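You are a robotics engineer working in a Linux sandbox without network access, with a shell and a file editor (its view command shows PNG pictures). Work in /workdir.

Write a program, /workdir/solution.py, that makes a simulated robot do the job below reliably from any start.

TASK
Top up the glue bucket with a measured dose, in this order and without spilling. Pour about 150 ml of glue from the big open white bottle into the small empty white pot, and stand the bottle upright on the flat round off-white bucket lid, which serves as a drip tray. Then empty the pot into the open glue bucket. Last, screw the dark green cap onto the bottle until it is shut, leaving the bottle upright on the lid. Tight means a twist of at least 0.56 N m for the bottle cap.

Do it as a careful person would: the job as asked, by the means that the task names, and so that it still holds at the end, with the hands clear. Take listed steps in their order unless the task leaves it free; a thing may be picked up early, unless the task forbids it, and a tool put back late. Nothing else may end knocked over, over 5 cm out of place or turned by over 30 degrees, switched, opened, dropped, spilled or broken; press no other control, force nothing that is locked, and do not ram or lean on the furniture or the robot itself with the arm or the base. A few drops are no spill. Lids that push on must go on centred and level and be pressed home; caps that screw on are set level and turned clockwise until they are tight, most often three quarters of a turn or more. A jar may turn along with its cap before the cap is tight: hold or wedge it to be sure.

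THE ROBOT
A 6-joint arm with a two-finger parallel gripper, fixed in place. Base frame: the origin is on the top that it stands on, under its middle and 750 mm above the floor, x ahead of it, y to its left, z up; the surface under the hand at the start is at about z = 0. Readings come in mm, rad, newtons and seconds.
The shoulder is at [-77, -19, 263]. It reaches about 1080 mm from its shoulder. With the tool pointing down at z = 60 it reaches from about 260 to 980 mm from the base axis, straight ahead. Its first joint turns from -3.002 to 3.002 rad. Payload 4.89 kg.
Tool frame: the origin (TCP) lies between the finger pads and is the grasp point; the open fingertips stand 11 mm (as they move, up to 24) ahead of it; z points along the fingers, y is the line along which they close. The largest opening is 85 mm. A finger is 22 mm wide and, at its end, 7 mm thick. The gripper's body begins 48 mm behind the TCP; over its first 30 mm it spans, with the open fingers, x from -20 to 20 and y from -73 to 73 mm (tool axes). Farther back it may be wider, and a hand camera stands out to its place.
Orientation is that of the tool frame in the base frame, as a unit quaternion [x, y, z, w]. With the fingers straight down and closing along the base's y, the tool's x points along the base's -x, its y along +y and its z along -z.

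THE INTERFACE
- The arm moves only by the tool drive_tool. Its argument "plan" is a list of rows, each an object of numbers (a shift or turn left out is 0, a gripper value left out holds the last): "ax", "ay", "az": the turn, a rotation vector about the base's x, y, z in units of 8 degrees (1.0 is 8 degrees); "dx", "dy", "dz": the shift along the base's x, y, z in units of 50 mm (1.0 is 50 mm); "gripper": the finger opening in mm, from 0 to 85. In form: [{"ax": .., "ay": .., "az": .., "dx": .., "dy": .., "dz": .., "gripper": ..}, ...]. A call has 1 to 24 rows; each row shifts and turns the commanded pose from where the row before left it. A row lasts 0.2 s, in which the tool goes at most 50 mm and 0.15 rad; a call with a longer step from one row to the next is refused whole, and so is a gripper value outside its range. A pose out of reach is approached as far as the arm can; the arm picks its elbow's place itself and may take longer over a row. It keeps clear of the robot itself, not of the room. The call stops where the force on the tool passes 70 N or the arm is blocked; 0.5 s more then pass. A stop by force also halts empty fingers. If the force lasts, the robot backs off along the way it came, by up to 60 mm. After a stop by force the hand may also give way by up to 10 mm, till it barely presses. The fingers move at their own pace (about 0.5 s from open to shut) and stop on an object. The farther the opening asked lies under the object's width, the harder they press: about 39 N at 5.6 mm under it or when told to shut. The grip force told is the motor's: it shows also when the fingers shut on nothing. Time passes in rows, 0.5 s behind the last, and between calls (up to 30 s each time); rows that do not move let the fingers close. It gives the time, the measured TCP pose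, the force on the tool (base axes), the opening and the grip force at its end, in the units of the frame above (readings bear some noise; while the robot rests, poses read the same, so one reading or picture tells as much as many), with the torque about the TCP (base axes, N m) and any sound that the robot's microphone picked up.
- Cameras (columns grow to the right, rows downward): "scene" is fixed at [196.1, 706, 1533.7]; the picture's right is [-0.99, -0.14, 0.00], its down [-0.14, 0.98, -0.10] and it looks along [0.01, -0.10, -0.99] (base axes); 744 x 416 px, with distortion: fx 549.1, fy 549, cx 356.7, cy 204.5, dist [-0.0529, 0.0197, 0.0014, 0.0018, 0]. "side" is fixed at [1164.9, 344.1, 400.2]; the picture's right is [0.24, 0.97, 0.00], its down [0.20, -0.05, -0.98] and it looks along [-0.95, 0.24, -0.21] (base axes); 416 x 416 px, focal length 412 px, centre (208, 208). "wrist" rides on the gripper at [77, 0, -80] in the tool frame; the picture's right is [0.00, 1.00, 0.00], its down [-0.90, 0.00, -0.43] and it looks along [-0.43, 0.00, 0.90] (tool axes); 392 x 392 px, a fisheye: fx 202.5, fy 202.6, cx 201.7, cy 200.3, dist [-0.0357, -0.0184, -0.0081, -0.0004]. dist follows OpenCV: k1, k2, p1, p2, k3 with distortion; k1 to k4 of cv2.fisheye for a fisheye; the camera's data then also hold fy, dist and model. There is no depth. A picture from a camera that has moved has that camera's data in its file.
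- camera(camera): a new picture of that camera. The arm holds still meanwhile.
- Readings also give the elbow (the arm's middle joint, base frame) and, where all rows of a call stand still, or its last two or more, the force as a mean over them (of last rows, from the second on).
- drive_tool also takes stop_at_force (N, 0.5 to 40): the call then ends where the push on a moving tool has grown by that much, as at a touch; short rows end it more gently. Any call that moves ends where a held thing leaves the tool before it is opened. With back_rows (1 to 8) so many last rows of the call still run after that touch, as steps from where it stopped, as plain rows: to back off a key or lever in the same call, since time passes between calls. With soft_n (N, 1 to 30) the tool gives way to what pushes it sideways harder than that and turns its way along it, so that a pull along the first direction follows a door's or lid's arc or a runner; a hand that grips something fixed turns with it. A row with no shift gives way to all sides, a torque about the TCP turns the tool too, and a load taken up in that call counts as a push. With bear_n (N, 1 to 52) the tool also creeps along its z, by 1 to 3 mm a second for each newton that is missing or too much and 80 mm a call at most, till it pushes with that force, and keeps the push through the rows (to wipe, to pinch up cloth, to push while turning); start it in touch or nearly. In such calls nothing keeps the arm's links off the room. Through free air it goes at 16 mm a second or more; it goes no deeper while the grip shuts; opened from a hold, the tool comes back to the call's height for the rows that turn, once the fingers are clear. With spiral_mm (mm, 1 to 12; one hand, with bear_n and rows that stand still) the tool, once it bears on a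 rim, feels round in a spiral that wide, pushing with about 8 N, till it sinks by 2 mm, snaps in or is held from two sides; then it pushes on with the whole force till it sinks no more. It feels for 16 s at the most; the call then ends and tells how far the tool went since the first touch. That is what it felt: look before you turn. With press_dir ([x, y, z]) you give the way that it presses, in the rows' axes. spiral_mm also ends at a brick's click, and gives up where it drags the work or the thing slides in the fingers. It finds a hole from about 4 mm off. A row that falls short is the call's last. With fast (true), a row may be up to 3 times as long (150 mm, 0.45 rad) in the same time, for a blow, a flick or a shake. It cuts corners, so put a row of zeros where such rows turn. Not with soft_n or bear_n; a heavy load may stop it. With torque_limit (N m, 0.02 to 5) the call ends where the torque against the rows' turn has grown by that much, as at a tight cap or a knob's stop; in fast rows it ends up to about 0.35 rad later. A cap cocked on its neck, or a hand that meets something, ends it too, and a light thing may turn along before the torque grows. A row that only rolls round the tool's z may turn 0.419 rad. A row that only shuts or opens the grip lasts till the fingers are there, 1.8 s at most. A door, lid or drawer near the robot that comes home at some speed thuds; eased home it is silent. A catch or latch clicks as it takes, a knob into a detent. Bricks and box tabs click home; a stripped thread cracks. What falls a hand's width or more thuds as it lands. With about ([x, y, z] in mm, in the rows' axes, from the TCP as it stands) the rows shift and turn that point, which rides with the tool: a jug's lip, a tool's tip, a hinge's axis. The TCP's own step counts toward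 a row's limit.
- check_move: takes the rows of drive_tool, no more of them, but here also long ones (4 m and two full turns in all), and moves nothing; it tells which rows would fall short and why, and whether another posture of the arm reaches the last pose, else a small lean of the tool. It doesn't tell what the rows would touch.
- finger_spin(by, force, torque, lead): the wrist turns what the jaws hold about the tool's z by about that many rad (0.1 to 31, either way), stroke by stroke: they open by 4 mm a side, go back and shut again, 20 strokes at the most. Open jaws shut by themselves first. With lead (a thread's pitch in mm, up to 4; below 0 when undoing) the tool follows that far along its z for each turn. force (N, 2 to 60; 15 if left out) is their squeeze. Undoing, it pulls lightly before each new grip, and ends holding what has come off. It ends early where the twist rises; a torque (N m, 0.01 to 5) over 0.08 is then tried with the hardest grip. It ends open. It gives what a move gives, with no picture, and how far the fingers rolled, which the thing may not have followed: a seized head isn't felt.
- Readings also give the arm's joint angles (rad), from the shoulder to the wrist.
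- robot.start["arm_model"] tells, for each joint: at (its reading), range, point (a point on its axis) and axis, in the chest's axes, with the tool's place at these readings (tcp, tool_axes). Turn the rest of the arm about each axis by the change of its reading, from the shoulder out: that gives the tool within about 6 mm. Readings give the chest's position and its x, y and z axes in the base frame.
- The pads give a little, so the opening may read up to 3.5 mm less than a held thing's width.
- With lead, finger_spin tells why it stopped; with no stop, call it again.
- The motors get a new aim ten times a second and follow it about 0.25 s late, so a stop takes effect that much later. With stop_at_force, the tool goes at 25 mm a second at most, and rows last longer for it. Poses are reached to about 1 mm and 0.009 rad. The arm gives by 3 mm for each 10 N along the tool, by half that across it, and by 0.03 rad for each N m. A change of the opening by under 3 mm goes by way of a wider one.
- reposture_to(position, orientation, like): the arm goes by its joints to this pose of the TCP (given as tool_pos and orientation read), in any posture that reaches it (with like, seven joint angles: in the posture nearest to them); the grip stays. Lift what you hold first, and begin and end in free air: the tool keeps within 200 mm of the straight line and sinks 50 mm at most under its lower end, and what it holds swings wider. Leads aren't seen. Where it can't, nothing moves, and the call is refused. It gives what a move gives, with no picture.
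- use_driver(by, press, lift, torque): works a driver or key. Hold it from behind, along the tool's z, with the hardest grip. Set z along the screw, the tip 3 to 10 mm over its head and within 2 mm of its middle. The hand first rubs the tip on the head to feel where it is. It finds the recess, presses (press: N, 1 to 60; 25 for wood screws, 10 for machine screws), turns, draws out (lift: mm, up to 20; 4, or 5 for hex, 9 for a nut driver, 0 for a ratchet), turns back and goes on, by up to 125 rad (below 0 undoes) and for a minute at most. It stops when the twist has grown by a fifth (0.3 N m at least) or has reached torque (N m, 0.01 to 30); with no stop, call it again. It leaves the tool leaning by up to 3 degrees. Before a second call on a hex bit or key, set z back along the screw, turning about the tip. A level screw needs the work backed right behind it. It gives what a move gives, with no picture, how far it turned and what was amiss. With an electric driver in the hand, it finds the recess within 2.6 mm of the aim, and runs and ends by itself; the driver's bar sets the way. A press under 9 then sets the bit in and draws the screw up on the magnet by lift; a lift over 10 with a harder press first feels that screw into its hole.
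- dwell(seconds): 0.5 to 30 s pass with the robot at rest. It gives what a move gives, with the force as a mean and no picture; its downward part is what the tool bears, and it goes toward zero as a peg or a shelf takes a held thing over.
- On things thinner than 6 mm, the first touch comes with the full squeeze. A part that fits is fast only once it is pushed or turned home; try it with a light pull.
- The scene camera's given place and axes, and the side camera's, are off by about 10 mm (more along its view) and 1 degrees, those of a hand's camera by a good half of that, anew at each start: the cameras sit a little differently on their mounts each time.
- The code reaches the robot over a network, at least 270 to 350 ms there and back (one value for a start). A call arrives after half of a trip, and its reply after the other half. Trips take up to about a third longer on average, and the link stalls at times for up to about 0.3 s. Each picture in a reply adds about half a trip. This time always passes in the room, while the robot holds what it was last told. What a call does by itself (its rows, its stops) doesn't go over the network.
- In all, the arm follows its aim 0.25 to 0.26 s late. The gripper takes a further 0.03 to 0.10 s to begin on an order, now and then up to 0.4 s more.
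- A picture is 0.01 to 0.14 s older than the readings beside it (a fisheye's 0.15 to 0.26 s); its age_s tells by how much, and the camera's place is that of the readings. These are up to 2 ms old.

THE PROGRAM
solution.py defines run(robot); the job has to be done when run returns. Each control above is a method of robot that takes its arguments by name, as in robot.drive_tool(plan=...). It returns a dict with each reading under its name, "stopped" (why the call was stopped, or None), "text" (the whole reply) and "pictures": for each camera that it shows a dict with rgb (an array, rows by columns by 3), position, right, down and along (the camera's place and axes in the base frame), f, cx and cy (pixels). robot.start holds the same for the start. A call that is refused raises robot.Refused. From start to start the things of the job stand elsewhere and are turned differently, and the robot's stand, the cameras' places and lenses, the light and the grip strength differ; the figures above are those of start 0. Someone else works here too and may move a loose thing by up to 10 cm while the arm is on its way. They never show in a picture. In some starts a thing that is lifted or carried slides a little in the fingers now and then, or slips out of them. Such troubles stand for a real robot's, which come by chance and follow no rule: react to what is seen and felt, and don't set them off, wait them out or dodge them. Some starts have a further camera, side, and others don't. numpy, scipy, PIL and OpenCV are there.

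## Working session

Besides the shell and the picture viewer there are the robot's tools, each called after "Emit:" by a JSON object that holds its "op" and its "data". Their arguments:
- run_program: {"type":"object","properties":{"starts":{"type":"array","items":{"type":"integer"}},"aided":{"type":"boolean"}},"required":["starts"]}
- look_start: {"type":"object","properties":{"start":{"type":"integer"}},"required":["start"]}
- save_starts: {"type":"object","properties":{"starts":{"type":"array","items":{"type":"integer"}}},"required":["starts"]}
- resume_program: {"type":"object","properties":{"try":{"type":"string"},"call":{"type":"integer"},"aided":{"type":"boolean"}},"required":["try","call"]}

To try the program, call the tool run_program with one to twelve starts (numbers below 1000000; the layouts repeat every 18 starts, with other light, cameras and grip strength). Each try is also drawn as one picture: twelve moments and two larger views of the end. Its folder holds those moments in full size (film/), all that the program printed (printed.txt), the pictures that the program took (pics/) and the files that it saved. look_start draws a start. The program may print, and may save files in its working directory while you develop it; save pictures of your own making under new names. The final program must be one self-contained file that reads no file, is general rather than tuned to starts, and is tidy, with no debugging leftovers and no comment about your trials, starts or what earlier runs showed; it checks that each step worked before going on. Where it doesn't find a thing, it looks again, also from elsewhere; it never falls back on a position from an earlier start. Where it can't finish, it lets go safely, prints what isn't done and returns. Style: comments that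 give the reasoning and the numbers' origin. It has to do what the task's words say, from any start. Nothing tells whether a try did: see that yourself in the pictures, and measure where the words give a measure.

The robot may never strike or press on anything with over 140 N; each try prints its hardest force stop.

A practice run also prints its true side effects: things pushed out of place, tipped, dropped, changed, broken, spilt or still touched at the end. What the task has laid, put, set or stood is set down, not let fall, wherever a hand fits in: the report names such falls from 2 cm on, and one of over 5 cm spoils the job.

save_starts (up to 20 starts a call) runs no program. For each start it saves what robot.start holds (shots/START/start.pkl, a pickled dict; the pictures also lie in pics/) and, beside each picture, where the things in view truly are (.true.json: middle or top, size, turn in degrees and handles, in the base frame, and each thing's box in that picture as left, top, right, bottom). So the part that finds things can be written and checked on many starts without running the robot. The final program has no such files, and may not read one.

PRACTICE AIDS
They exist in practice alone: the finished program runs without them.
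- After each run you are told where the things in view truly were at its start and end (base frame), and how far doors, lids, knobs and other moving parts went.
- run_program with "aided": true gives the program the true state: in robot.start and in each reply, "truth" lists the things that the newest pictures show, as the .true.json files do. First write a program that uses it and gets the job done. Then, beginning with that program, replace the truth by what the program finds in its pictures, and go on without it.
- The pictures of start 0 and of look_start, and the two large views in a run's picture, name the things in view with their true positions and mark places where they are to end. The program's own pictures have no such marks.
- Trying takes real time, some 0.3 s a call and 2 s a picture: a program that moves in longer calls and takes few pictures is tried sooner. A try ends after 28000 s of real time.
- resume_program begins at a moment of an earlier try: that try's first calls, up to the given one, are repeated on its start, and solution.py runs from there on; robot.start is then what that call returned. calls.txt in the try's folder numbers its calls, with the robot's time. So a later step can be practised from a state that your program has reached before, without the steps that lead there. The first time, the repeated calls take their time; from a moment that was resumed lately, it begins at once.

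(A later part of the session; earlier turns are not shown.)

```bash
cd /workdir/src; cat p2_see.py
```

```text
# ------------------------------------------------------------------ seeing

class Thing(NamedTuple):
    """An upright round thing. `rings` are the (height, radius) of its outlines,
    the sharpest first; `edge` tells how that one looks from inside outward."""
    name: str
    radius: float
    height: float
    rings: tuple
    edge: str


# Sizes in mm, as measured on the things.
BUCKET = Thing("bucket", 93, 190, ((190, 89.5),), "line")
LID = Thing("lid", 101, 9, ((6, 101),), "bright")
POT = Thing("pot", 55, 90, ((90, 54),), "line")
BOTTLE = Thing("bottle", 50, 238, ((238, 19), (219, 21), (160, 50)), "line")
CAP = Thing("cap", 22, 16, ((8, 22),), "dark")
THINGS = (LID, BUCKET, BOTTLE, POT, CAP)  # the easiest to see first
# Changes of brightness from pixel to pixel that count as half an edge: just
# over the grain for thin rims, and over a soft shadow's for the cap.
FAINT = {"line": 0.015, "bright": 0.03, "dark": 0.07}


class View:
    """A picture with its camera. `mount` (3 mm, 3 rad, in the camera's own
    axes) corrects the camera's given place."""

    def __init__(self, picture, mount=np.zeros(6)):
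        self.picture = picture
        self.fisheye = picture.get("model") == "fisheye"
        self.focal = np.array([picture["f"], picture.get("fy", picture["f"])])
        self.middle = np.array([picture["cx"], picture["cy"]])
        self.dist = np.array(picture.get("dist", np.zeros(5)), float)
        self.rgb = np.asarray(picture["rgb"], np.float32)
        self.correct(mount)

    def correct(self, mount):
        given = np.column_stack([self.picture[k] for k in ("right", "down", "along")])
        self.place = self.picture["position"] + given @ mount[:3]
        self.axes = given @ turn(mount[3:])

    def local(self, points):
        return (points - self.place) @ self.axes

    def on_level(self, local_ray, z):
        ray = self.axes @ local_ray
        return self.place + ray * (z - self.place[2]) / ray[2]

    def pixels(self, points):
        """Where points fall in the picture, and whether they are in view."""
        x, y, z = np.moveaxis(self.local(points), -1, 0)
        k = self.dist
        off_axis = np.arctan2(np.hypot(x, y), z)
        if self.fisheye:
            gain = off_axis * np.polyval([*k[3::-1], 1], off_axis ** 2) / (np.hypot(x, y) + 1e-9)
            x, y = x * gain, y * gain
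        else:
            x, y = x / np.maximum(z, 1), y / np.maximum(z, 1)
            r2 = x * x + y * y
            gain = np.polyval([k[4], k[1], k[0], 1], r2)
            x, y = (x * gain + 2 * k[2] * x * y + k[3] * (r2 + 2 * x * x),
                    y * gain + 2 * k[3] * x * y + k[2] * (r2 + 2 * y * y))
        uv = np.float32(np.stack([x, y], -1) * self.focal + self.middle)
        # The fisheye's image circle ends 1 rad off its axis. The open fingers
        # reach up to 0.13 rad under the axis, the gripper's body to 0.55 rad.
        seen = (off_axis < 1.0) & (uv > 2).all(-1) & (uv < np.array(self.rgb.shape[1::-1]) - 3).all(-1)
        if self.fisheye:
            seen &= (y < 0.13) | ((y < 0.55) & (abs(x) < 0.28))
        return uv, seen

    def colours(self, points):
        uv, seen = self.pixels(points)
        return cv2.remap(self.rgb, uv, None, cv2.INTER_LINEAR), seen

    def whiteness(self, points):
        """Log of the weakest colour channel: differences don't depend on exposure."""
        rgb, seen = self.colours(points)
        return np.log(rgb.min(-1) + 15), seen

    def footprint(self, point):
        """Size of a pixel at a point, in mm."""
        return norm(point - self.place) / self.focal[0]


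def grid(middle, reach, step):
    ticks = np.arange(-round(reach / step), round(reach / step) + 1) * step
    x, y = np.meshgrid(middle[0] + ticks, middle[1] + ticks, indexing="ij")
    return np.stack([x, y, np.zeros_like(x)], -1)


def correlate(image, kernel):
    return cv2.filter2D(np.float32(image), -1, np.float32(kernel), borderType=cv2.BORDER_CONSTANT)


def likeness(view, thing, places, step):
    """For a grid of places: how much the view looks as if the thing stood
    there (1 at best), and which share of its outlines would be in view.

    The picture is laid out flat at a ring's height, where the ring is a circle
    of known size, and the edges that run along such a circle are counted."""
    score = share = 0
    for z, radius in thing.rings:
        image, seen = view.whiteness(places + z * UP)
        slope = ndimage.gaussian_filter(image, 0.8, (1, 0)) + 1j * ndimage.gaussian_filter(image, 0.8, (0, 1))
        slope *= seen / np.hypot(abs(slope), FAINT[thing.edge])
        offsets = grid((0, 0), radius + 4 * step, step)
        outward = np.exp(1j * bearing(offsets))
        ring = np.exp(-0.5 * ((norm(offsets, axis=-1) - radius) / max(step, 0.02 * radius)) ** 2)
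        ring /= ring.sum()
        if thing.edge == "line":  # squared, a slope counts alike on both sides of a line
            slope, outward = slope ** 2, outward ** 2
        elif thing.edge == "bright":
            outward = -outward
        score += correlate(slope.real, ring * outward.real) + correlate(slope.imag, ring * outward.imag)
        share += correlate(seen, ring)
    return score / len(thing.rings), share / len(thing.rings)


def search(views, thing, middle, reach, step, taken=()):
    """The likeliest place of a thing in the views together, and its likeness.
    `taken` lists (thing, place) of others, which it can't stand in."""
    places = grid(middle, reach + thing.radius + 4 * step, step) + middle[2] * UP
    score, share = np.sum([likeness(v, thing, places, step) for v in views], 0)
    score /= np.maximum(share, 0.8 if len(views) == 1 else 1.6)  # a glimpse counts for less
    score[level_gap(places, middle) > reach] = 0
    for other, place in taken:
        if (thing, other) not in ((BOTTLE, LID), (LID, BOTTLE)):
            score[level_gap(places, place) < other.radius + thing.radius - 15] = 0
    best = np.unravel_index(score.argmax(), score.shape)
    return places[best], score[best]


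class Fit(NamedTuple):
    place: np.ndarray
    radius: float
    share: float  # of the whole outline, that lies on the circle


def fit_ring(view, thing, place):
    """Fit a circle to a thing's sharpest outline, to a fraction of a pixel."""
    z, radius = thing.rings[0]
    ring = place + z * UP
    unit = max(view.footprint(ring), 0.015 * radius)
    spokes = heading(np.arange(90) * 2 * np.pi / 90)
    for half in (3.5, 2.0):
        radii = radius + np.arange(-half - 2, half + 2.01, 0.125) * unit
        image, seen = view.whiteness(ring + spokes[:, None] * radii[:, None])
        response = ndimage.gaussian_filter(image, (0.7, 7), (0, 2 if thing.edge == "line" else 1),
                                           mode=("wrap", "nearest"))[:, 16:-16]
        peak = (response if thing.edge == "dark" else -response).argmax(1)
        use = seen.all(1) & (peak > 0) & (peak < response.shape[1] - 1)
        if use.sum() < 25:
            return Fit(place, radius, 0.0)
        excess = radii[16:-16][peak][use] - radius

        def misfit(x):  # shift in x and y, and growth of the radius, which is held back a little
            return np.append(excess - spokes[use, :2] @ x[:2] - x[2], x[2]) / unit

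        x = optimize.least_squares(misfit, np.zeros(3), loss="cauchy", f_scale=0.4).x
        ring, radius = ring + np.append(x[:2], 0), radius + x[2]
    return Fit(ring - z * UP, radius, (abs(misfit(x)[:-1]) < 0.6).sum() / len(spokes))
```

```bash
cd /workdir/src; cat p3_world.py p4_arm.py
```

```text
# ------------------------------------------------------------------- world

CELL = 15.0
CLUTTER_TOP = 375.0  # the stacks of card are up to 360 mm high
FOAM_HEIGHT = 30.0
# Balls round the arm's links, in the order of forward().
LINK_RADII = np.array([60, 60, 65, 60, 45, 45, 45, 60, 60, 60.0])


def arm_balls(q, opening):
    """Middles (n, m, 3) and radii (m) of balls that cover the arm and the hand.
    The hand's follow the gripper's given sizes and the camera's place."""
    p, R, links = forward(q)
    hand = [(0, 0, -95, 44), (0, 0, -140, 44), (0, 0, -190, 46), (77, 0, -92, 30), (45, 0, -115, 28)]
    for side in (-1, 1):
        hand += [(0, side * (opening / 2 + 4), 12 - opening / 8, 12), (0, side * (opening / 2 + 14), -22, 17),
                 (0, side * (opening / 5 + 35), -58, 22)]
    hand = np.array(hand, float)
    middles = p[:, None] + hand[:, :3] @ np.swapaxes(R, 1, 2)
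    return np.concatenate([links, middles], 1), np.append(LINK_RADII, hand[:, 3])


class World:
    """Where the job's things stand, and how high the clutter round them is."""

    def __init__(self):
        self.places = {}
        self.mounts = np.zeros((2, 6))  # of the scene camera and of the wrist camera
        self.cells = grid(SHOULDER, 1150, CELL)
        self.levels = np.arange(CELL, CLUTTER_TOP + 1, CELL)
        self.votes = np.zeros((2, len(self.levels)) + self.cells.shape[:2])
        self.foam = []
        self.set_heights(np.where(level_gap(self.cells, SHOULDER) > 200, CLUTTER_TOP, 0))

    def view(self, picture):
        return View(picture, self.mounts[int(picture.get("model") == "fisheye")])

    def others(self, thing):
        return [(other, place) for other, place in self.places.items() if other is not thing]

    def put(self, thing, foot):
        """Note that a thing stands under `foot`, on the bench or on the lid."""
        on_lid = level_gap(foot, self.places[LID]) < LID.radius
        self.places[thing] = foot * FLAT + on_lid * LID.height * UP

    def calibrate(self, sightings):
        """Find the cameras' mounts and the things' places that make all
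        sightings (view, thing, ray) agree. Turned round on the wrist, a camera's
        error turns along, which tells it from an error of a place."""
        things = list(dict.fromkeys(thing for _, thing, _ in sightings))
        spread = np.array([[12, 12, 25, 0.02, 0.02, 0.02], [5, 5, 5, 0.01, 0.01, 0.01]])  # as the maker says

        def misfit(x):
            self.mounts = x[:12].reshape(2, 6)
            self.places.update(zip(things, np.pad(x[12:].reshape(-1, 2), ((0, 0), (0, 1)))))
            errors = [(self.mounts / spread).ravel()]
            for view, thing, ray in sightings:
                view.correct(self.mounts[int(view.fisheye)])
                seen = view.on_level(ray, thing.rings[0][0])
                errors.append((seen - self.places[thing])[:2] / (0.25 * view.footprint(seen)))
            return np.concatenate(errors)

        guess = np.concatenate([self.mounts.ravel()] + [self.places[thing][:2] for thing in things])
        misfit(optimize.least_squares(misfit, guess, loss="soft_l1", x_scale="jac").x)

    def carve(self, view, q):
        """Let a view vote for each block of space on whether it is card, which
        is orange to brown. A block that shows anything else from some side is
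        air, unless the arm or one of the things hides it there."""
        middles, radii = arm_balls(q[None], 85)
        balls = list(zip(middles[0], radii + 15))[:len(LINK_RADII) if view.fisheye else None]
        for thing, place in self.places.items():
            balls += [(place + z * UP, thing.radius + 12) for z in np.arange(thing.height - 30, 20, -30)]
        depth = np.full(view.rgb.shape[:2], np.inf, np.float32)
        for middle, radius in sorted(balls, key=lambda ball: -norm(ball[0] - view.place)):
            if view.local(middle)[2] > radius:
                cv2.circle(depth, view.pixels(middle)[0].astype(int).tolist(), int(radius / view.footprint(middle)),
                           float(norm(middle - view.place)), -1)
        rgb = cv2.GaussianBlur(view.rgb, (0, 0), 1.0)
        red, blue = rgb[..., 0], rgb[..., 2]
        warmth, lit = (red - blue) / (red + blue + 10), red > 70
        card = warmth > np.median(warmth[lit]) + 0.17  # card is 0.25 to 0.5 over the bench, its tape 0.1
        look = np.float32(np.dstack([card, lit & ~ndimage.binary_dilation(card, iterations=3), depth]))
        for level, z in enumerate(self.levels):
            uv, seen = view.pixels(self.cells + z * UP)
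            found = cv2.remap(look, uv, None, cv2.INTER_NEAREST)
            seen &= norm(self.cells + z * UP - view.place, axis=-1) < found[..., 2]
            self.votes[:, level] += np.moveaxis(found[..., :2], -1, 0) * seen
        # The foam strip is told by being much whiter than the bench beside it.
        white, seen = view.whiteness(self.cells + FOAM_HEIGHT * UP)
        self.foam.append(np.where(seen, ndimage.white_tophat(white, 6), np.nan))

    def settle(self):
        """Turn the votes into heights."""
        card, air = self.votes
        solid = card >= 4 * air
        # Card doesn't float: nearly all blocks under a solid one are solid too.
        borne = np.cumsum(~solid, 0) <= self.levels[:, None, None] / CELL / 8
        heights = ((solid & borne & (card > 0)) * self.levels[:, None, None]).max(0)
        # Flat orange wrappers leave thin spikes: nothing under 45 mm wide is tall.
        heights = np.maximum(ndimage.grey_opening(heights, 3), np.minimum(heights, 10))
        foam = np.ma.masked_invalid(self.foam)
        foam = (foam.count(0) > 1) & (np.ma.median(foam, 0).filled(0) > 0.25)
        foam = ndimage.binary_opening(foam, np.ones((2, 2)))
        for thing, place in self.places.items():
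            away = norm(self.cells - place, axis=-1) - thing.radius
            heights = np.where(away > 10, heights, 0)
            foam &= away > 30
        heights = np.maximum(heights, FOAM_HEIGHT * foam)
        # The robot's own foot plate.
        on_plate = (abs(self.cells[..., 0]) < 150) & (abs(self.cells[..., 1]) < 175)
        self.set_heights(np.where(on_plate, 110, heights))

    def set_heights(self, heights):
        self.heights = heights
        levels = np.arange(0, 600, CELL)[:, None, None]
        self.distances = ndimage.distance_transform_edt(levels >= np.where(heights > 20, heights + 1, 0), CELL)

    def cell_of(self, points):
        return np.moveaxis((points - self.cells[0, 0])[..., :2] / CELL, -1, 0)

    def ground(self, radius, thing=None):
        """A function that gives the height of the highest thing under a disc,
        leaving out `thing`."""
        disc = norm(grid((0, 0), radius, CELL), axis=-1) <= radius
        heights = ndimage.grey_dilation(self.heights, footprint=disc)

        def height(points):
            under = ndimage.map_coordinates(heights, self.cell_of(points), order=0, mode="nearest")
            for other, place in self.others(thing):
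                near = level_gap(points, place) < radius + other.radius
                under = np.maximum(under, near * (place[2] + other.height))
            return under

        return height

    def rooms(self, q, opening, thing=None):
        """For each posture, the least gap in mm between the arm and all but
        `thing`; far below zero if the arm can't take it."""
        possible = ((q > JOINT_LOW + 0.03) & (q < JOINT_HIGH - 0.03)).all(1)
        q = np.nan_to_num(q)
        middles, radii = arm_balls(q, opening)
        gaps = ndimage.map_coordinates(self.distances, [middles[..., 2] / CELL, *self.cell_of(middles)],
                                       order=1, mode="nearest") - CELL / 2
        for other, place in self.others(thing):
            beside = level_gap(middles, place) - other.radius
            above = middles[..., 2] - place[2] - other.height
            gaps = np.minimum(gaps, np.hypot(np.maximum(beside, 0), np.maximum(above, 0)))
        gaps = np.where(middles[..., 2] > 60, gaps - radii, np.inf).min(1)  # fingertips may come down to the bench
        # A post stands behind the robot. By check_move, the elbow meets it when
        # the shoulder leans back farther than this, for these base angles.
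        post = q[:, 1] - np.interp(q[:, 0], [0.4, 0.5, 0.6, 0.8, 1.0, 1.2, 1.35, 1.45],
                                   [-0.75, -0.48, -0.41, -0.32, -0.29, -0.32, -0.38, -0.75])
        # Joints race near the stretched elbow and the straight wrist, and the
        # folded elbow brings the hand near the robot. 100 mm to the rad rates
        # that like a gap.
        awkward = np.min([q[:, 2] - 0.1, 2.9 - q[:, 2], 1.3 - abs(q[:, 4] - np.pi / 2)], 0)
        return np.where(possible, np.min([gaps, UPPER_ARM * post, 100 * awkward], 0), -1000)

    def room(self, q, opening, thing=None):
        """The least room over a run of postures, which must not leap."""
        return -1000 if abs(np.diff(q, axis=0)).max(initial=0) > 1 else self.rooms(q, opening, thing).min()
# --------------------------------------------------------------------- arm

class Trouble(Exception):
    """A step did not work; it may be tried again from a safe state."""


class Arm:
    """The robot's controls in terms of poses. Rows count from the commanded
    pose, which `aim` follows."""

    def __init__(self, robot):
        self.robot = robot
        self.read(robot.start)
        self.aim = self.pose

    def read(self, reply):
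        self.pose = Pose(np.array(reply["tool_pos"], float), Rotation.from_quat(reply["orientation"]).as_matrix())
        self.q = np.array(reply["joint angles"])[MOVING]
        self.width = reply["grip_width"]
        self.force = np.array(reply.get("mean force", reply["force"]))
        self.torque = np.array(reply["ft_torque"])

    def attempt(self, poses, opening=None, **options):
        """One row for each pose. Gives why the arm stopped early, or None."""
        for first in range(0, len(poses), 24):
            plan = []
            for pose in poses[first:first + 24]:
                step = np.append(turn_between(self.aim.R, pose.R) / rad(8), (pose.p - self.aim.p) / 50)
                plan.append(dict(zip(("ax", "ay", "az", "dx", "dy", "dz"), step.round(6).tolist())))
                self.aim = pose
            if opening is not None:
                plan[0]["gripper"] = float(opening)
            reply = self.robot.drive_tool(plan=plan, **options)
            self.read(reply)
            if reply["stopped"] or "bear_n" in options:
                self.aim = self.pose
            if reply["stopped"]:
                return reply["stopped"]
        return None

    def follow(self, poses, opening=None, **options):
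        stopped = self.attempt(poses, opening, **options)
        if stopped:
            raise Trouble(stopped)

    def go(self, pose, step=45.0, opening=None):
        self.follow(line(self.aim, pose, step), opening)

    def settle(self, pose, step=20.0):
        """Go to a pose, then take out the millimetre or two by which it is missed."""
        self.go(pose, step)
        self.aim = self.pose
        self.go(pose)

    def touch(self, pose, force, step=5.0):
        """Go toward a pose until something pushes back. Tells whether it did."""
        stopped = self.attempt(line(self.aim, pose, step), stop_at_force=force)
        if stopped and "as much as was asked" not in stopped:
            raise Trouble(stopped)
        return bool(stopped)

    def grip(self, opening):
        self.attempt([self.aim], opening)

    def rest(self, seconds):
        self.read(self.robot.dwell(seconds=seconds))

    def picture(self, camera):
        return self.robot.camera(camera=camera)["pictures"][camera]


def joint_path(corners):
    """Joint angles along straight lines between corners, close enough for rows."""
    path = []
    for a, b in zip(corners, corners[1:]):
        if path and (a == b).all():
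            continue
        count = 8
        for _ in range(3):
            q = np.linspace(a, b, count + 1)
            p, R, _ = forward(q)
            longest = max(norm(np.diff(p, axis=0), axis=1).max() / 45,
                          norm(turn_between(R[:-1], R[1:]), axis=1).max() / 0.135)
            count = max(int(np.ceil(count * longest)), 1)
        path.append(np.linspace(a, b, count + 1)[1:])
    return np.vstack(path)
```

```bash
cd /workdir/src; cat p5_plan.py
```

```text
# ---------------------------------------------------------------- planning

MARGIN = 6.0  # least gap round the arm's balls, which are generous themselves
STAND_OFF = 110.0  # from so far back the wrist camera has a grip's place in its middle
LIFT = 19.0  # things are carried this low, so that one that slips out stays upright
HEADINGS = rad(np.arange(0, 360, 10.0))


class Grip(NamedTuple):
    """How a thing is held by a hand that points toward some heading."""
    thing: Thing
    lean: float  # of the fingers toward the heading
    bank: float  # of the hand about the heading
    left: float  # TCP from the thing's axis
    over: float  # TCP from the thing's foot
    opening: float  # on the way in and out
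    width: float  # read when it is held
    girth: float  # radius to keep free round the thing while it is carried

    def pose(self, foot, toward):
        return Pose(foot + self.left * heading(toward + np.pi / 2) + self.over * UP,
                    turn(self.bank * heading(toward)) @ leaning(toward, self.lean))

    def stance(self, pose):
        """The reverse: the held thing's foot and the heading."""
        plain = self.pose(np.zeros(3), 0.0)
        turned = pose.R @ plain.R.T
        return pose.p - turned @ plain.p, bearing(turned[:, 0])

    def room(self, world, poses):
        return world.room(solve(poses), self.width, self.thing)

    def room_to_take(self, world, foot, toward):
        pose = self.pose(foot, toward)
        return world.room(solve(line(pose.backed(STAND_OFF + 20), pose, 20)), self.opening, self.thing)


# The bottle is wider than the gripper opens, so it is held by its 22 mm long
# neck. Leaning 60 degrees, the pads' lower edge just clears the shoulder.
NECK_GRIP = Grip(BOTTLE, rad(60), 0.0, 0.0, 232.5, 85, 38, 62)
# So is the pot. Its wall, which slopes by 0.1 rad, is pinched at one side, where
# the inner finger stays out of the glue as it runs to the lip.
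WALL_GRIPS = [Grip(POT, rad(45), -0.1 * side, 49.5 * side, 82, 36, 7, 67) for side in (1, -1)]
# Shut on the cap, the fingertips stand 22 mm ahead of the TCP, 2 mm over the bench.
CAP_GRIP = Grip(CAP, 0.0, 0.0, 0.0, 24, 70, 43.6, 60)

# A kilogram of glue would twist the bottle's neck out of the fingers, so it is
# tipped over the bucket's rim as a rest, with its foot 50 mm deep in the bucket.
REST = 87.0  # the rim's inner radius
FOOT_IN_BUCKET = 140.0
POUR_REACH = 293.0  # bucket to pot: the mouth ends 275 mm out, and the stream falls a little ahead
STEEPEST = 94.0  # degrees
POT_TILT = 110.0  # degrees; the pot's lower wall then slopes down by 26


def bottle_over(bucket, toward):
    """The foot of the bottle as it hangs in the bucket's mouth, 20 mm clear of the rim."""
    return bucket + (REST - BOTTLE.radius - 20) * heading(toward) + FOOT_IN_BUCKET * UP


def bottle_tipped(bucket, toward, degrees):
    ahead = heading(toward)
    upright = NECK_GRIP.pose(bottle_over(bucket, toward) + 20 * ahead, toward)
    rim = bucket + REST * ahead + BUCKET.height * UP
    return [upright.turned(np.cross(UP, ahead) * rad(d), rim) for d in degrees]


def pot_over(bucket, toward):
    """The pot's foot before it is tipped: its far lip is 10 mm past the
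    bucket's middle, and it is 31 mm over the rim, in case it slides."""
    return bucket + (10 - POT.radius) * heading(toward) + (BUCKET.height + 31) * UP


def pot_tipped(grip, bucket, toward, degrees):
    """The pot turns about its far lip, which sinks as the pot's foot rises."""
    foot = pot_over(bucket, toward)
    lip = foot + POT.radius * heading(toward) + POT.height * UP
    return [grip.pose(foot, toward).turned(np.cross(UP, heading(toward)) * rad(d), lip)
            .shifted(-POT.height * (1 - max(np.cos(rad(d)), 0.1)) * UP) for d in degrees]


def plan_travel(world, start, goal):
    """Postures for the empty hand from one posture to another. The arm is
    raised at either end, so that the hand crosses over all that someone might
    move meanwhile, and farther where the way isn't free."""
    def raised(q):
        by = np.array([0, 0.1, 0.2, 0.3, 0.4, 0.55, 0.75, 1.0])
        shoulder = np.minimum(by, max(q[1] + 0.2, 0))  # farther back than -0.2 rad is the post
        options = q - np.outer(shoulder, [0, 1, -1, 0, 0, 0]) - np.outer(by, [0, 0, 1, 1, 0, 0])
        return list(enumerate(options[forward(options)[0][:, 2] > BOTTLE.height + 45]))

    need = min(MARGIN, world.room(start[None], 85) - 1)
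    for (_, up), (_, down) in sorted(product(raised(start), raised(goal)), key=lambda pair: pair[0][0] + pair[1][0]):
        path = joint_path([start, up, down, goal])
        if world.room(path, 85) >= need:
            return path
    return None


def carrying_height(world, grip, girth, feet):
    """Over tall things, 12 mm more allow for a slide in the fingers."""
    ground = world.ground(girth, grip.thing)(feet)
    return ground + LIFT + 12 * (ground > 50)


def plan_route(world, grip, start, goal):
    """The cheapest way to carry a thing from one stance (foot, heading) to
    another: short, roomy, and round what is in the way rather than over it.
    A heading of None is free. Gives the cost, the feet and the headings."""
    (first, first_toward), (last, last_toward) = start, goal
    along = bearing(last - first)
    steps = max(round(level_gap(first, last) / 30), 1)
    side = 8  # nodes, 30 mm apart, beside the straight way and beyond its ends
    lengthwise = np.concatenate([np.arange(-side, 0) * 30.0, np.linspace(0, level_gap(first, last), steps + 1),
                                 level_gap(first, last) + np.arange(1, side + 1) * 30.0])
    a, b, towards = np.meshgrid(lengthwise, np.arange(-side, side + 1) * 30.0,
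                                HEADINGS + (last_toward or 0), indexing="ij")
    nodes, towards = np.arange(a.size).reshape(a.shape), towards.ravel()
    feet = first * FLAT + np.outer(a, heading(along)) + np.outer(b, heading(along + np.pi / 2))
    feet[:, 2] = carrying_height(world, grip, grip.girth + 10, feet)
    q = solve(grip.pose(feet, towards))
    rooms = world.rooms(q, grip.width, grip.thing)
    toll = np.where(rooms > MARGIN, feet[:, 2] / LIFT + (25 / np.maximum(rooms, MARGIN)) ** 2, np.inf)

    def ends(candidates, foot, toward):
        """Cost of beginning or ending with each heading."""
        if toward is not None:
            return np.where(abs(wrap(towards[candidates] - toward)) < rad(5.01), 1.0, np.inf)
        room = np.array([grip.room_to_take(world, foot, t) for t in towards[candidates]])
        return np.where(room > MARGIN, 6000 / np.maximum(room, MARGIN), np.inf)

    firsts, lasts = nodes[side, side], nodes[side + steps, side]
    source = nodes.size
    edges = [(np.full(len(firsts), source), firsts, ends(firsts, first, first_toward))]
    for step in product((-1, 0, 1), repeat=3):
        if step > (0, 0, 0):  # each pair of neighbours once; only the headings wrap round
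            one, other = nodes[1:-1, 1:-1].ravel(), np.roll(nodes, step, (0, 1, 2))[1:-1, 1:-1].ravel()
            swing = abs(q[one] - q[other]).max(1)
            cost = (np.hypot(level_gap(feet[one], feet[other]), 80 * swing)) * (toll[one] + toll[other]) / 2
            edges.append((one, other, np.where(swing < 0.8, cost, np.inf)))
    one, other, cost = (np.concatenate(part) for part in zip(*edges))
    use = np.isfinite(cost)
    graph = sparse.csr_matrix((cost[use], (one[use], other[use])), shape=(source + 1, source + 1))
    costs, before = dijkstra(graph, directed=False, indices=source, return_predecessors=True)
    costs = costs[lasts] + ends(lasts, last, last_toward)
    way = [lasts[costs.argmin()]]
    if np.isinf(costs.min()):
        return np.inf, None, None
    while before[way[0]] != source:
        way.insert(0, before[way[0]])
    return costs.min(), feet[way] * FLAT, np.unwrap(towards[way])


def along_route(world, grip, start, feet, towards):
    """Poses from a stance along a route, with its corners rounded. The thing
    rises before a step and sinks after it."""
    track = np.column_stack([feet, towards])
    track[1:-1] = (track[:-2] + 2 * track[1:-1] + track[2:]) / 4
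    track[0] = *(start[0] * FLAT), start[1]
    feet, towards = track[:, :3], track[:, 3]
    heights = carrying_height(world, grip, grip.girth, feet)
    poses = [grip.pose(*start)]
    for k in range(1, len(track)):
        level = max(heights[k - 1], heights[k]) * UP
        for pose in (grip.pose(feet[k - 1] + level, towards[k - 1]), grip.pose(feet[k] + level, towards[k])):
            if norm(pose.p - poses[-1].p) > 0.01 or norm(pose.R - poses[-1].R) > 0.001:
                poses += line(poses[-1], pose, 31, 0.1)
    return poses[1:]


def pour_room(world, toward):
    """How much room there is for pouring from the bucket's rim toward a heading."""
    bucket = world.places[BUCKET]
    under = bucket + np.linspace(0, POUR_REACH, 12)[:, None] * heading(toward)
    if (ndimage.map_coordinates(world.heights, world.cell_of(under), order=0) > FOOT_IN_BUCKET).any():
        return -1000
    above = NECK_GRIP.pose(bottle_over(bucket, toward) + 80 * UP, toward)
    return NECK_GRIP.room(world, [above] + bottle_tipped(bucket, toward, np.linspace(0, STEEPEST, 24)))


def plan_pour(world):
    """The pot's place for the pour: on bare bench, where the arm has most room."""
    towards = rad(np.arange(0, 360, 3.0))
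    spots = world.places[BUCKET] + POUR_REACH * heading(towards)
    tight, wide = (world.ground(POT.radius + gap, POT)(spots) for gap in (13, 35))
    near_lid = level_gap(spots, world.places[LID]) < LID.radius + POT.radius + 10
    options = []
    for k in np.flatnonzero((tight <= 10) & ~near_lid):  # 10 mm: flat wrappers, bearable but not liked
        room = pour_room(world, towards[k])
        if room >= MARGIN:
            options.append((min(room, 40) - 1.5 * tight[k] - 0.5 * min(wide[k], 16), k))
    if not options:
        raise Trouble("no free place for the pot beside the bucket")
    return spots[max(options)[1]]


def plan_emptying(world):
    """The roomiest few grips and stances for tipping the pot into the bucket."""
    bucket = world.places[BUCKET]
    clutter = world.ground(POT.radius + 20, POT)
    options = []
    for grip, toward in product(WALL_GRIPS, HEADINGS):
        foot = pot_over(bucket, toward)
        room = grip.room(world, pot_tipped(grip, bucket, toward, np.linspace(0, POT_TILT, 20)))
        if room >= MARGIN and clutter(foot[None])[0] <= foot[2] - 20:
            options.append((room, grip, (foot, toward)))
    options.sort(key=lambda option: -option[0])
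    return [option[1:] for option in options[:8] if option[0] >= min(0.6 * options[0][0], 25)]
```

```bash
cd /workdir/src; cat p6_hand.py
```

```text
# ---------------------------------------------------- looking and handling

class Worker:
    """Finding, taking, carrying and setting down."""

    def __init__(self, robot):
        self.arm = Arm(robot)
        self.world = World()
        self.first_scene = (robot.start["pictures"]["scene"], self.arm.q)
        self.held = None  # the Grip in use
        self.trail = []  # the poses through which the held thing has come

    def look(self, camera="wrist"):
        return self.world.view(self.arm.picture(camera))

    def travel(self, pose, opening=85):
        self.travel_to(solve([pose])[0], opening)

    def travel_to(self, q, opening=85):
        path = None if np.isnan(q).any() else plan_travel(self.world, self.arm.q, q)
        if path is None:
            raise Trouble("no free way for the hand")
        p, R, _ = forward(path)
        self.arm.aim = self.arm.pose
        self.arm.follow([Pose(*pose) for pose in zip(p, R)], opening)

    def survey(self):
        """Find the five things, calibrate the cameras and map the clutter."""
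        scene = self.world.view(self.first_scene[0])
        hint = search([scene], LID, SHOULDER, 1100, 3.5)[0]
        # From 540 mm up, four quarter turns of the hand show all within 500 mm.
        for swing in (0, 0.5, -0.5, 1.1, -1.1, 1.8, -1.8):
            toward = np.clip(wrap(bearing(hint - SHOULDER) + swing), -2.6, 2.9)
            spot = SHOULDER * FLAT + 600 * heading(toward)
            q = solve([Pose(spot + 540 * UP, leaning(toward))])[0]
            shots = []
            for q[5] in np.array([-3, -1, 1, 3]) * np.pi / 4 * (1 if self.arm.q[5] < 0 else -1):
                self.travel_to(q)
                shots.append((self.look(), self.arm.q))
            sightings = self.find_all([view for view, _ in shots], scene, spot)
            if sightings:
                break
        else:
            raise Trouble("the things of the job are not all to be seen")
        shots += [(scene, self.first_scene[1]), (self.look("scene"), self.arm.q)]
        # Two more views from over the bucket show the room round it.
        for pose in self.over(BUCKET, 290):
            self.travel(pose)
            shots.append((self.look(), self.arm.q))
            sightings += self.sightings([shots[-1][0]], THINGS)
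        self.world.calibrate(sightings)
        for view, q in shots:
            self.world.carve(self.world.view(view.picture), q)
        self.world.settle()

    def find_all(self, views, scene, spot):
        """Each thing found improves the calibration, which sharpens the search
        for the next. Gives the sightings, or None if a thing is missing."""
        world = self.world
        world.places.clear()
        sightings = []
        for thing in THINGS:
            if sightings:
                world.places[thing], _ = search(views, thing, spot, 560, 3.5, world.others(thing))
            else:  # the views don't agree well enough yet to be laid over each other
                world.places[thing] = np.median([search([v], thing, spot, 450, 4)[0] for v in views], 0)
            seen = self.sightings(views + [scene], [thing])
            if len(seen) < 2:
                print("Looking for the %s from elsewhere." % thing.name)
                world.places.clear()
                return None
            sightings += seen
            world.calibrate(sightings)
            for view in views:
                view.correct(world.mounts[1])
        return sightings

    def sightings(self, views, things):
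        found = []
        for view, thing in product(views, things):
            place, score = search([view], thing, self.world.places[thing], 25 if view.fisheye else 50, 2.5)
            fit = fit_ring(view, thing, place)
            if score > 0.35 and fit.share > 0.6:
                found.append((view, thing, view.local(fit.place + thing.rings[0][0] * UP)))
        return found

    def over(self, thing, height):
        """Two poses over a thing, with the camera on opposite sides of it."""
        out = (self.world.places[thing] - SHOULDER) * FLAT
        z = thing.height + height
        # Any nearer, the elbow meets the post; any farther, it is stretched.
        radius = np.clip(norm(out), 430, np.interp(z, [90, 240, 330, 400, 550], [905, 880, 850, 815, 700]))
        place = SHOULDER * FLAT + radius * out / norm(out) + z * UP
        towards = bearing(out) + np.array([-1, 1]) * np.pi / 2
        poses = [Pose(place - 35 * heading(toward), leaning(toward)) for toward in towards]
        return sorted(poses, key=lambda pose: abs(solve([pose])[0, 5] - self.arm.q[5]))

    def spot(self, thing, view, reach=130):
        """Where a view shows a thing near its last place, or None."""
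        place, score = search([view], thing, self.world.places[thing], reach, 2.5, self.world.others(thing))
        fit = fit_ring(view, thing, place)
        log("   spot", thing.name, "fish" if view.fisheye else "scene", fit.place - self.world.places[thing], "score %.2f share %.2f r %.1f" % (score, fit.share, fit.radius))
        return fit.place if score > 0.3 and fit.share > 0.45 else None

    def seek(self, thing):
        """Find a thing that isn't to be seen from where the hand is."""
        print("Looking for the %s from elsewhere." % thing.name)
        for height, reach in ((200, 150), (290, 300)):
            for pose in self.over(thing, height):
                self.travel(pose)
                for camera in ("wrist", "scene"):
                    place = self.spot(thing, self.look(camera), reach)
                    if place is not None:
                        return place
        raise Trouble("the %s isn't to be seen standing anywhere near" % thing.name)

    def review(self, things):
        """Check on things from where the hand is. Tells whether one has been moved."""
        views = [self.look(), self.look("scene")]
        moved = False
        for thing in things:
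            places = [place for place in (self.spot(thing, view) for view in views) if place is not None]
            if places and level_gap(np.array(places), self.world.places[thing]).min() > 9:
                print("The %s has been moved." % thing.name)
                self.world.places[thing], moved = places[0], True
        return moved

    def take(self, options):
        """Grasp a thing for the cheapest of the options (grip, goal stance).
        Gives that goal and the route to it."""
        world, thing = self.world, options[0][0].thing
        for _ in range(4):
            foot = world.places[thing]
            routes = [plan_route(world, grip, (foot, None), goal) for grip, goal in options]
            best = np.argmin([cost for cost, _, _ in routes])
            (grip, goal), (_, feet, towards) = options[best], routes[best]
            if feet is None:
                raise Trouble("no way to take and carry the %s" % thing.name)
            if self.approach(grip, towards[0]):
                self.grasp(grip, towards[0])
                return goal, (feet, towards)
        raise Trouble("the %s keeps moving" % thing.name)

    def approach(self, grip, toward):
        """Bring the open fingers near a thing, looking twice on the way. Tells
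        whether it still stands about where it stood."""
        world, thing = self.world, grip.thing
        foot = world.places[thing]
        self.travel(grip.pose(foot, toward).backed(STAND_OFF), grip.opening)
        self.review([other for other, _ in world.others(thing)])
        for _ in range(2):
            place = self.spot(thing, self.look())
            if place is None or level_gap(place, foot) > 15:
                self.arm.go(grip.pose(foot, toward).backed(STAND_OFF))
                world.places[thing] = self.seek(thing) if place is None else place
                return False
            world.places[thing] = place
            self.arm.settle(grip.pose(place, toward).backed(55))
        return True

    def grasp(self, grip, toward):
        arm, name = self.arm, grip.thing.name
        pose = grip.pose(self.world.places[grip.thing], toward)
        self.held, self.trail = grip, []
        if arm.touch(pose, 6, 15):
            raise Trouble("the fingers met something on their way to the %s" % name)
        arm.settle(pose)
        arm.grip(0)
        log("grasp", name, arm.width, arm.force, arm.pose.p - pose.p)
        if not self.holding():
            raise Trouble("the fingers have not got the %s" % name)

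    def holding(self):
        return self.held is not None and abs(self.arm.width - self.held.width) < 4

    def stance(self):
        return self.held.stance(self.arm.aim)

    def carry(self, poses):
        """Move the held thing through poses, and note how far it came."""
        try:
            self.arm.follow(poses)
        finally:
            if poses:
                gaps = [norm(pose.p - self.arm.aim.p) + 100 * norm(pose.R - self.arm.aim.R) for pose in poses]
                self.trail += poses[:np.argmin(gaps) + 1]
        if not self.holding():
            raise Trouble("the %s has slipped" % self.held.thing.name)

    def route_poses(self, route):
        poses = along_route(self.world, self.held, self.stance(), *route)
        if self.held.room(self.world, poses) < 0:
            raise Trouble("the way for the %s is no longer free" % self.held.thing.name)
        return poses

    def back_out(self):
        """Take the held thing back along its trail till it is over bare bench or the lid."""
        poses = []
        while self.trail:
            poses += line(poses[-1] if poses else self.arm.aim, self.trail.pop(), 31, 0.1)
            if self.held.stance(poses[-1])[0][2] < LIFT + 11:
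                break
        self.arm.follow(poses)

    def set_down(self):
        """Lower the held thing till it stands, and let go of it."""
        arm = self.arm
        foot, _ = self.stance()
        if not arm.touch(arm.aim.shifted(-(foot[2] + 8) * UP), 4, 3):
            raise Trouble("the %s met no ground" % self.held.thing.name)
        log("touch", self.held.thing.name, self.held.stance(arm.pose)[0], arm.force, arm.width)
        arm.go(arm.aim.shifted(-1.5 * UP))  # the rest of its weight, at 0.3 mm for each N
        self.release()

    def release(self):
        arm, grip = self.arm, self.held
        self.held = None
        arm.grip(grip.opening)
        arm.go(arm.aim.backed(STAND_OFF), 25)
        self.world.put(grip.thing, grip.stance(arm.aim.backed(-STAND_OFF))[0])

    def place(self, thing):
        """Look where a thing that was let go stands."""
        place = self.spot(thing, self.look())
        self.world.put(thing, self.seek(thing) if place is None else place)
        return self.world.places[thing]

    def let_go(self):
        """After trouble: set down what is held, and clear the hand."""
        if self.held and self.arm.width > self.held.width - 6 and self.trail:
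            self.back_out()
            self.set_down()
        elif self.held:
            self.release()
```

```bash
cd /workdir/src; cat p7_job.py; cat x4.py
```

```text
# --------------------------------------------------------------------- job

DOSE = 150.0  # ml
NEWTONS_PER_ML = 0.01354  # sodium silicate glue, by the label: 1.38 g/ml
# A brisk tip, held for 1.8 s, lets out 0.52 of the glue that stands over the
# mouth's lower edge. That is 43 ml for each degree beyond the brink.
BRINK = 83.8  # degrees, for the bottle as it is filled
ML_PER_DEGREE = 43.0
SHARE_PER_TIP = 0.52


class Job(Worker):
    """The steps of the job. Each can be begun again after trouble."""

    def __init__(self, robot):
        super().__init__(robot)
        self.full_weight = None
        self.poured = 0.0
        self.brink = BRINK
        self.emptied = False

    def weigh(self, seconds):
        """The force reading's grain of 0.5 N averages out to 0.05 N in 12 s."""
        self.arm.rest(seconds)
        return -self.arm.force[2]

    def pour_heading(self):
        """The heading from the bucket to the pot, if the pot stands right for the pour."""
        reach = self.world.places[POT] - self.world.places[BUCKET]
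        if abs(norm(reach) - POUR_REACH) < 14 and pour_room(self.world, bearing(reach)) > MARGIN - 3:
            return bearing(reach)
        return None

    def fetch_pot(self):
        if self.pour_heading() is None:
            spot = plan_pour(self.world)
            _, route = self.take([(grip, (spot, None)) for grip in WALL_GRIPS])
            self.carry(self.route_poses(route))
            self.set_down()
            self.place(POT)

    def fill_pot(self):
        self.fetch_pot()
        toward, bucket = self.pour_heading(), self.world.places[BUCKET]
        if toward is None:
            raise Trouble("the pot doesn't stand where the stream will fall")
        (foot, _), route = self.take([(NECK_GRIP, (bottle_over(bucket, toward), toward))])
        poses = self.route_poses(route)
        low = next(k for k, pose in enumerate(poses) if NECK_GRIP.stance(pose)[0][2] > 60)
        self.carry(poses[:max(low - 1, 1)])
        self.review([BUCKET, POT])
        self.check_neck()
        self.carry(poses[max(low - 1, 1):])
        hanging = NECK_GRIP.pose(foot, toward)
        if self.arm.touch(hanging, 6, 15):
            raise Trouble("the bottle met the bucket")
        self.arm.settle(hanging)
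        self.review([POT])
        self.dose(bucket, toward, hanging)

    def check_neck(self):
        self.look()
        log("neck", self.arm.width, self.arm.torque)

    def dose(self, bucket, toward, hanging):
        if self.full_weight is None:
            self.full_weight = self.weigh(16)
        for _ in range(8):
            if self.poured > DOSE - 8:
                return
            self.check_neck()
            wanted = min(DOSE - self.poured, 110)
            peak = min(self.brink + (self.poured + wanted / SHARE_PER_TIP) / ML_PER_DEGREE, STEEPEST)
            self.tip_bottle(bucket, toward, peak)
            self.arm.go(hanging, 7)
            self.arm.rest(1)
            before, self.poured = self.poured, (self.full_weight - self.weigh(12)) / NEWTONS_PER_ML
            log("peak %.2f brink %.2f poured %.1f full %.2f" % (peak, self.brink, self.poured, self.full_weight), self.arm.width)
            if self.poured - before > 10:
                self.brink = peak - (before + (self.poured - before) / SHARE_PER_TIP) / ML_PER_DEGREE
            else:
                self.brink += 0.7
        raise Trouble("only %.0f ml have come out" % self.poured)

    def tip_bottle(self, bucket, toward, peak):
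        arm = self.arm
        arm.go(bottle_tipped(bucket, toward, [0])[0], 7)
        try:
            arm.follow(bottle_tipped(bucket, toward, np.linspace(0, 45, 13)[1:]))
            log("at45", arm.force, arm.pose.p - arm.aim.p)
            arm.follow(bottle_tipped(bucket, toward, [*np.linspace(45, peak, 13)[1:], *[peak] * 9, *(peak - 3.7 * np.arange(1, 4))]))
            log("at78", arm.force, arm.pose.p - arm.aim.p)
            self.look()
        finally:
            if self.arm.width > 30:
                tilt = np.degrees(norm(turn_between(leaning(toward, NECK_GRIP.lean), arm.aim.R)))
                arm.follow(bottle_tipped(bucket, toward, np.linspace(tilt, 0, int(tilt / 3.7) + 2)[1:]))

    def stand_bottle(self):
        world = self.world
        if self.holding():
            self.back_out()
            self.review([LID])
            _, *route = plan_route(world, NECK_GRIP, self.stance(), (self.place_on_lid(), None))
        else:
            _, route = self.take([(NECK_GRIP, (self.place_on_lid(), None))])
        self.carry(self.route_poses(route))
        self.set_down()
        if level_gap(self.place(BOTTLE), world.places[LID]) > 35:
            raise Trouble("the bottle doesn't stand in the lid's middle")

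    def place_on_lid(self):
        """The lid's middle, or a little nearer if the hand can't reach over that."""
        out = self.world.places[LID] - SHOULDER * FLAT
        return self.world.places[LID] - np.clip(norm(out) - 855, 0, 28) * out / norm(out) + LID.height * UP

    def empty_pot(self):
        arm, bucket = self.arm, self.world.places[BUCKET]
        (foot, toward), route = self.take(plan_emptying(self.world))
        grip = self.held
        poses = self.route_poses(route)
        self.carry(poses[:1])
        log("pot weight", self.weigh(8), arm.torque)
        self.look()
        self.carry(poses[1:])
        arm.settle(grip.pose(foot, toward))
        tilts = np.linspace(0, POT_TILT, 25)
        arm.follow(pot_tipped(grip, bucket, toward, tilts[1:]))
        for _ in range(4):
            self.look()
            log("pot left", self.weigh(5), arm.width)
        arm.follow(pot_tipped(grip, bucket, toward, tilts[-2::-1]))
        self.carry(poses[-2::-1])
        self.set_down()
        self.place(POT)


def run(robot):
    job = Job(robot)
    steps = [("find the things", job.survey),
             ("pour 150 ml into the pot", job.fill_pot),
             ("stand the bottle on the lid", job.stand_bottle),
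             ("empty the pot into the bucket", job.empty_pot)]
    for number, (what, step) in enumerate(steps):
        for _ in range(5):
            try:
                step()
                break
            except Trouble as trouble:
                print("Trouble while trying to %s: %s" % (what, trouble))
                job.let_go()
        else:
            print("Not done: %s." % "; ".join(what for what, _ in steps[number:]))
            break
        log("done:", what, {k.name: v for k, v in job.world.places.items()})
def roll(pose, angle): return pose.turned(-angle * UP, pose.p)
def run(robot):
    job = Job(robot); arm, world = job.arm, job.world
    def tr(): return [(x['name'][-6:], x['centre'], x['yaw'], x['tilt']) for x in robot.camera(camera='wrist').get('truth', []) if 'bottle' in x['name']]
    job.survey(); job.stand_bottle()
    places = []
    for pose in job.over(BOTTLE, 75):
        job.travel(pose); places.append(job.spot(BOTTLE, job.look()))
    log(places, tr()); foot = world.places[BOTTLE] = np.mean(places, 0)
    mouth = foot + BOTTLE.height * UP
    toward = solve([CAP_GRIP.pose(mouth, 0.0)])[0, 0] - 0.44
    _, route = job.take([(CAP_GRIP, (mouth, toward))])
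    first = arm.pose
    turns = [line(first, roll(first, a)) for a in (np.pi / 2, -np.pi / 2)]
    poses = max(turns, key=lambda poses: world.room(solve(poses), 70, CAP))
    arm.grip(60); arm.follow(poses); arm.settle(Pose(first.p, arm.aim.R)); arm.grip(0); log('cap', arm.width, arm.pose.p - first.p, arm.pose.p, tr())
    job.carry(job.route_poses(route))
    pose = CAP_GRIP.pose(mouth, toward)
    arm.settle(pose.shifted(5 * UP)); log('over', arm.pose.p - pose.p, tr(), arm.q)
    t = arm.touch(pose.shifted(-16 * UP), 3, 2); log('touch', t, arm.pose.p - pose.p, arm.force, tr())
    for k in range(7):
        s = arm.attempt([roll(arm.aim, 0.26 * i) for i in (1, 2, 3)], bear_n=8)
        log(k, s, arm.pose.p - pose.p, arm.force, arm.torque, arm.q[5], tr())
```

```bash
cd /workdir; ls; ls runs | tail -12; ls runs/035*; cat src/tl.py src/tw.py src/t9.py; cat dev/mont.py
```

```text
dev
pics
runs
shots
solution.py
src
start0
zoom.py
029_start5
029_start7
030_start0
030_start16
031_start16
032_start16
033_start16
034_start16
035_start0
035_start1
035_start5
035_start7
runs/035_start0:
calls.txt
film
film.png
pics
printed.txt
solution.py

runs/035_start1:
calls.txt
film
film.png
pics
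printed.txt
solution.py

runs/035_start5:
calls.txt
film
film.png
pics
printed.txt
solution.py

runs/035_start7:
calls.txt
film
film.png
pics
printed.txt
solution.py
exec(open('head.py').read()+open('p1_geom.py').read()+open('p2_see.py').read())
import pickle,json,glob,time
from PIL import Image
NM={'bucket':'glue bucket','lid':'bucket lid','pot':'glue pot','bottle':'glue refill bottle'}
def load(s):
    st=pickle.load(open(f'../shots/{s}/start.pkl','rb'))
    T={}
    for f in glob.glob(f'../shots/{s}/pics/*.true.json'):
        for t in json.load(open(f))['things']: T[t['name']]=np.array(t['centre'])*FLAT
    return st,T
def loadpic(f):
    d=json.load(open(f[:-4]+'.json')); d['rgb']=np.array(Image.open(f).convert('RGB')); return d
exec(open('tl.py').read()+open('p3_world.py').read()+open('p4_arm.py').read()+open('p5_plan.py').read())
np.set_printoptions(linewidth=220,suppress=True)
def world(s):
    src={1:1,16:16}.get(s,2)
    pl,h=pickle.load(open(f'../runs/029_start{src}/world.pkl','rb')); st,T=load(s)
    w=World(); old=dict(pl); sh=T['glue bucket']-old['bucket']
    h=np.where(h==110,0,h); h=ndimage.shift(h,sh[:2]/CELL,order=0)
    h=np.where((abs(w.cells[...,0])<150)&(abs(w.cells[...,1])<175),110,h)
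    w.set_heights(h)
    for t in THINGS: w.places[t]=T[NM[t.name]].copy() if t.name in NM else old['cap']+np.round(sh/50)*50
    return w
exec(open('tw.py').read())
import sys
def show(w,g,start,goal):
    c,f,t=plan_route(w,g,start,goal)
    if f is None: return 'NONE %s'%g.thing.name
    P=along_route(w,g,(start[0],t[0]),f,t); z=[g.stance(p)[0][2] for p in P]
    return '%s c%d take %d(%d) goal %d rows %d zmax %d high %d room %d'%(g.thing.name,c,np.degrees(t[0]),g.room_to_take(w,start[0],t[0]),np.degrees(t[-1]),len(P),max(z),sum(np.array(z)>35),g.room(w,P))
for s in map(int,sys.argv[1:]) if sys.argv[1:] else range(18):
    t0=time.time(); w=world(s); b=w.places[BUCKET]
    S=plan_pour(w); u=bearing(S-b); print(s,'u %.0f room %.0f'%(np.degrees(u),pour_room(w,u)))
    print('   ',[show(w,g,(w.places[POT],None),(S,None)) for g in WALL_GRIPS]); w.places[POT]=S
    print('   ',show(w,NECK_GRIP,(w.places[BOTTLE],None),(bottle_over(b,u),u)),'|',show(w,NECK_GRIP,(bottle_over(b,u),u),(w.places[LID]+9*UP,None)))
    w.put(BOTTLE,w.places[LID]); E=plan_emptying(w); g,goal=E[0]
    print('   ',show(w,g,(S,None),goal),round(g.room(w,pot_tipped(g,b,goal[1],np.linspace(0,110,20)))),'|',show(w,CAP_GRIP,(w.places[CAP],None),(w.places[BOTTLE]+238*UP,None)),'%.1fs'%(time.time()-t0))
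import sys
from PIL import Image
out=sys.argv[1]; sc=float(sys.argv[2]); cols=int(sys.argv[3])
ims=[Image.open(f).convert('RGB') for f in sys.argv[4:]]
ims=[i.resize((int(i.width*sc),int(i.height*sc)),Image.BICUBIC) for i in ims]
w=max(i.width for i in ims);h=max(i.height for i in ims)
M=Image.new('RGB',(w*cols,h*((len(ims)+cols-1)//cols)))
for k,i in enumerate(ims): M.paste(i,((k%cols)*w,(k//cols)*h))
M.save(out)
```

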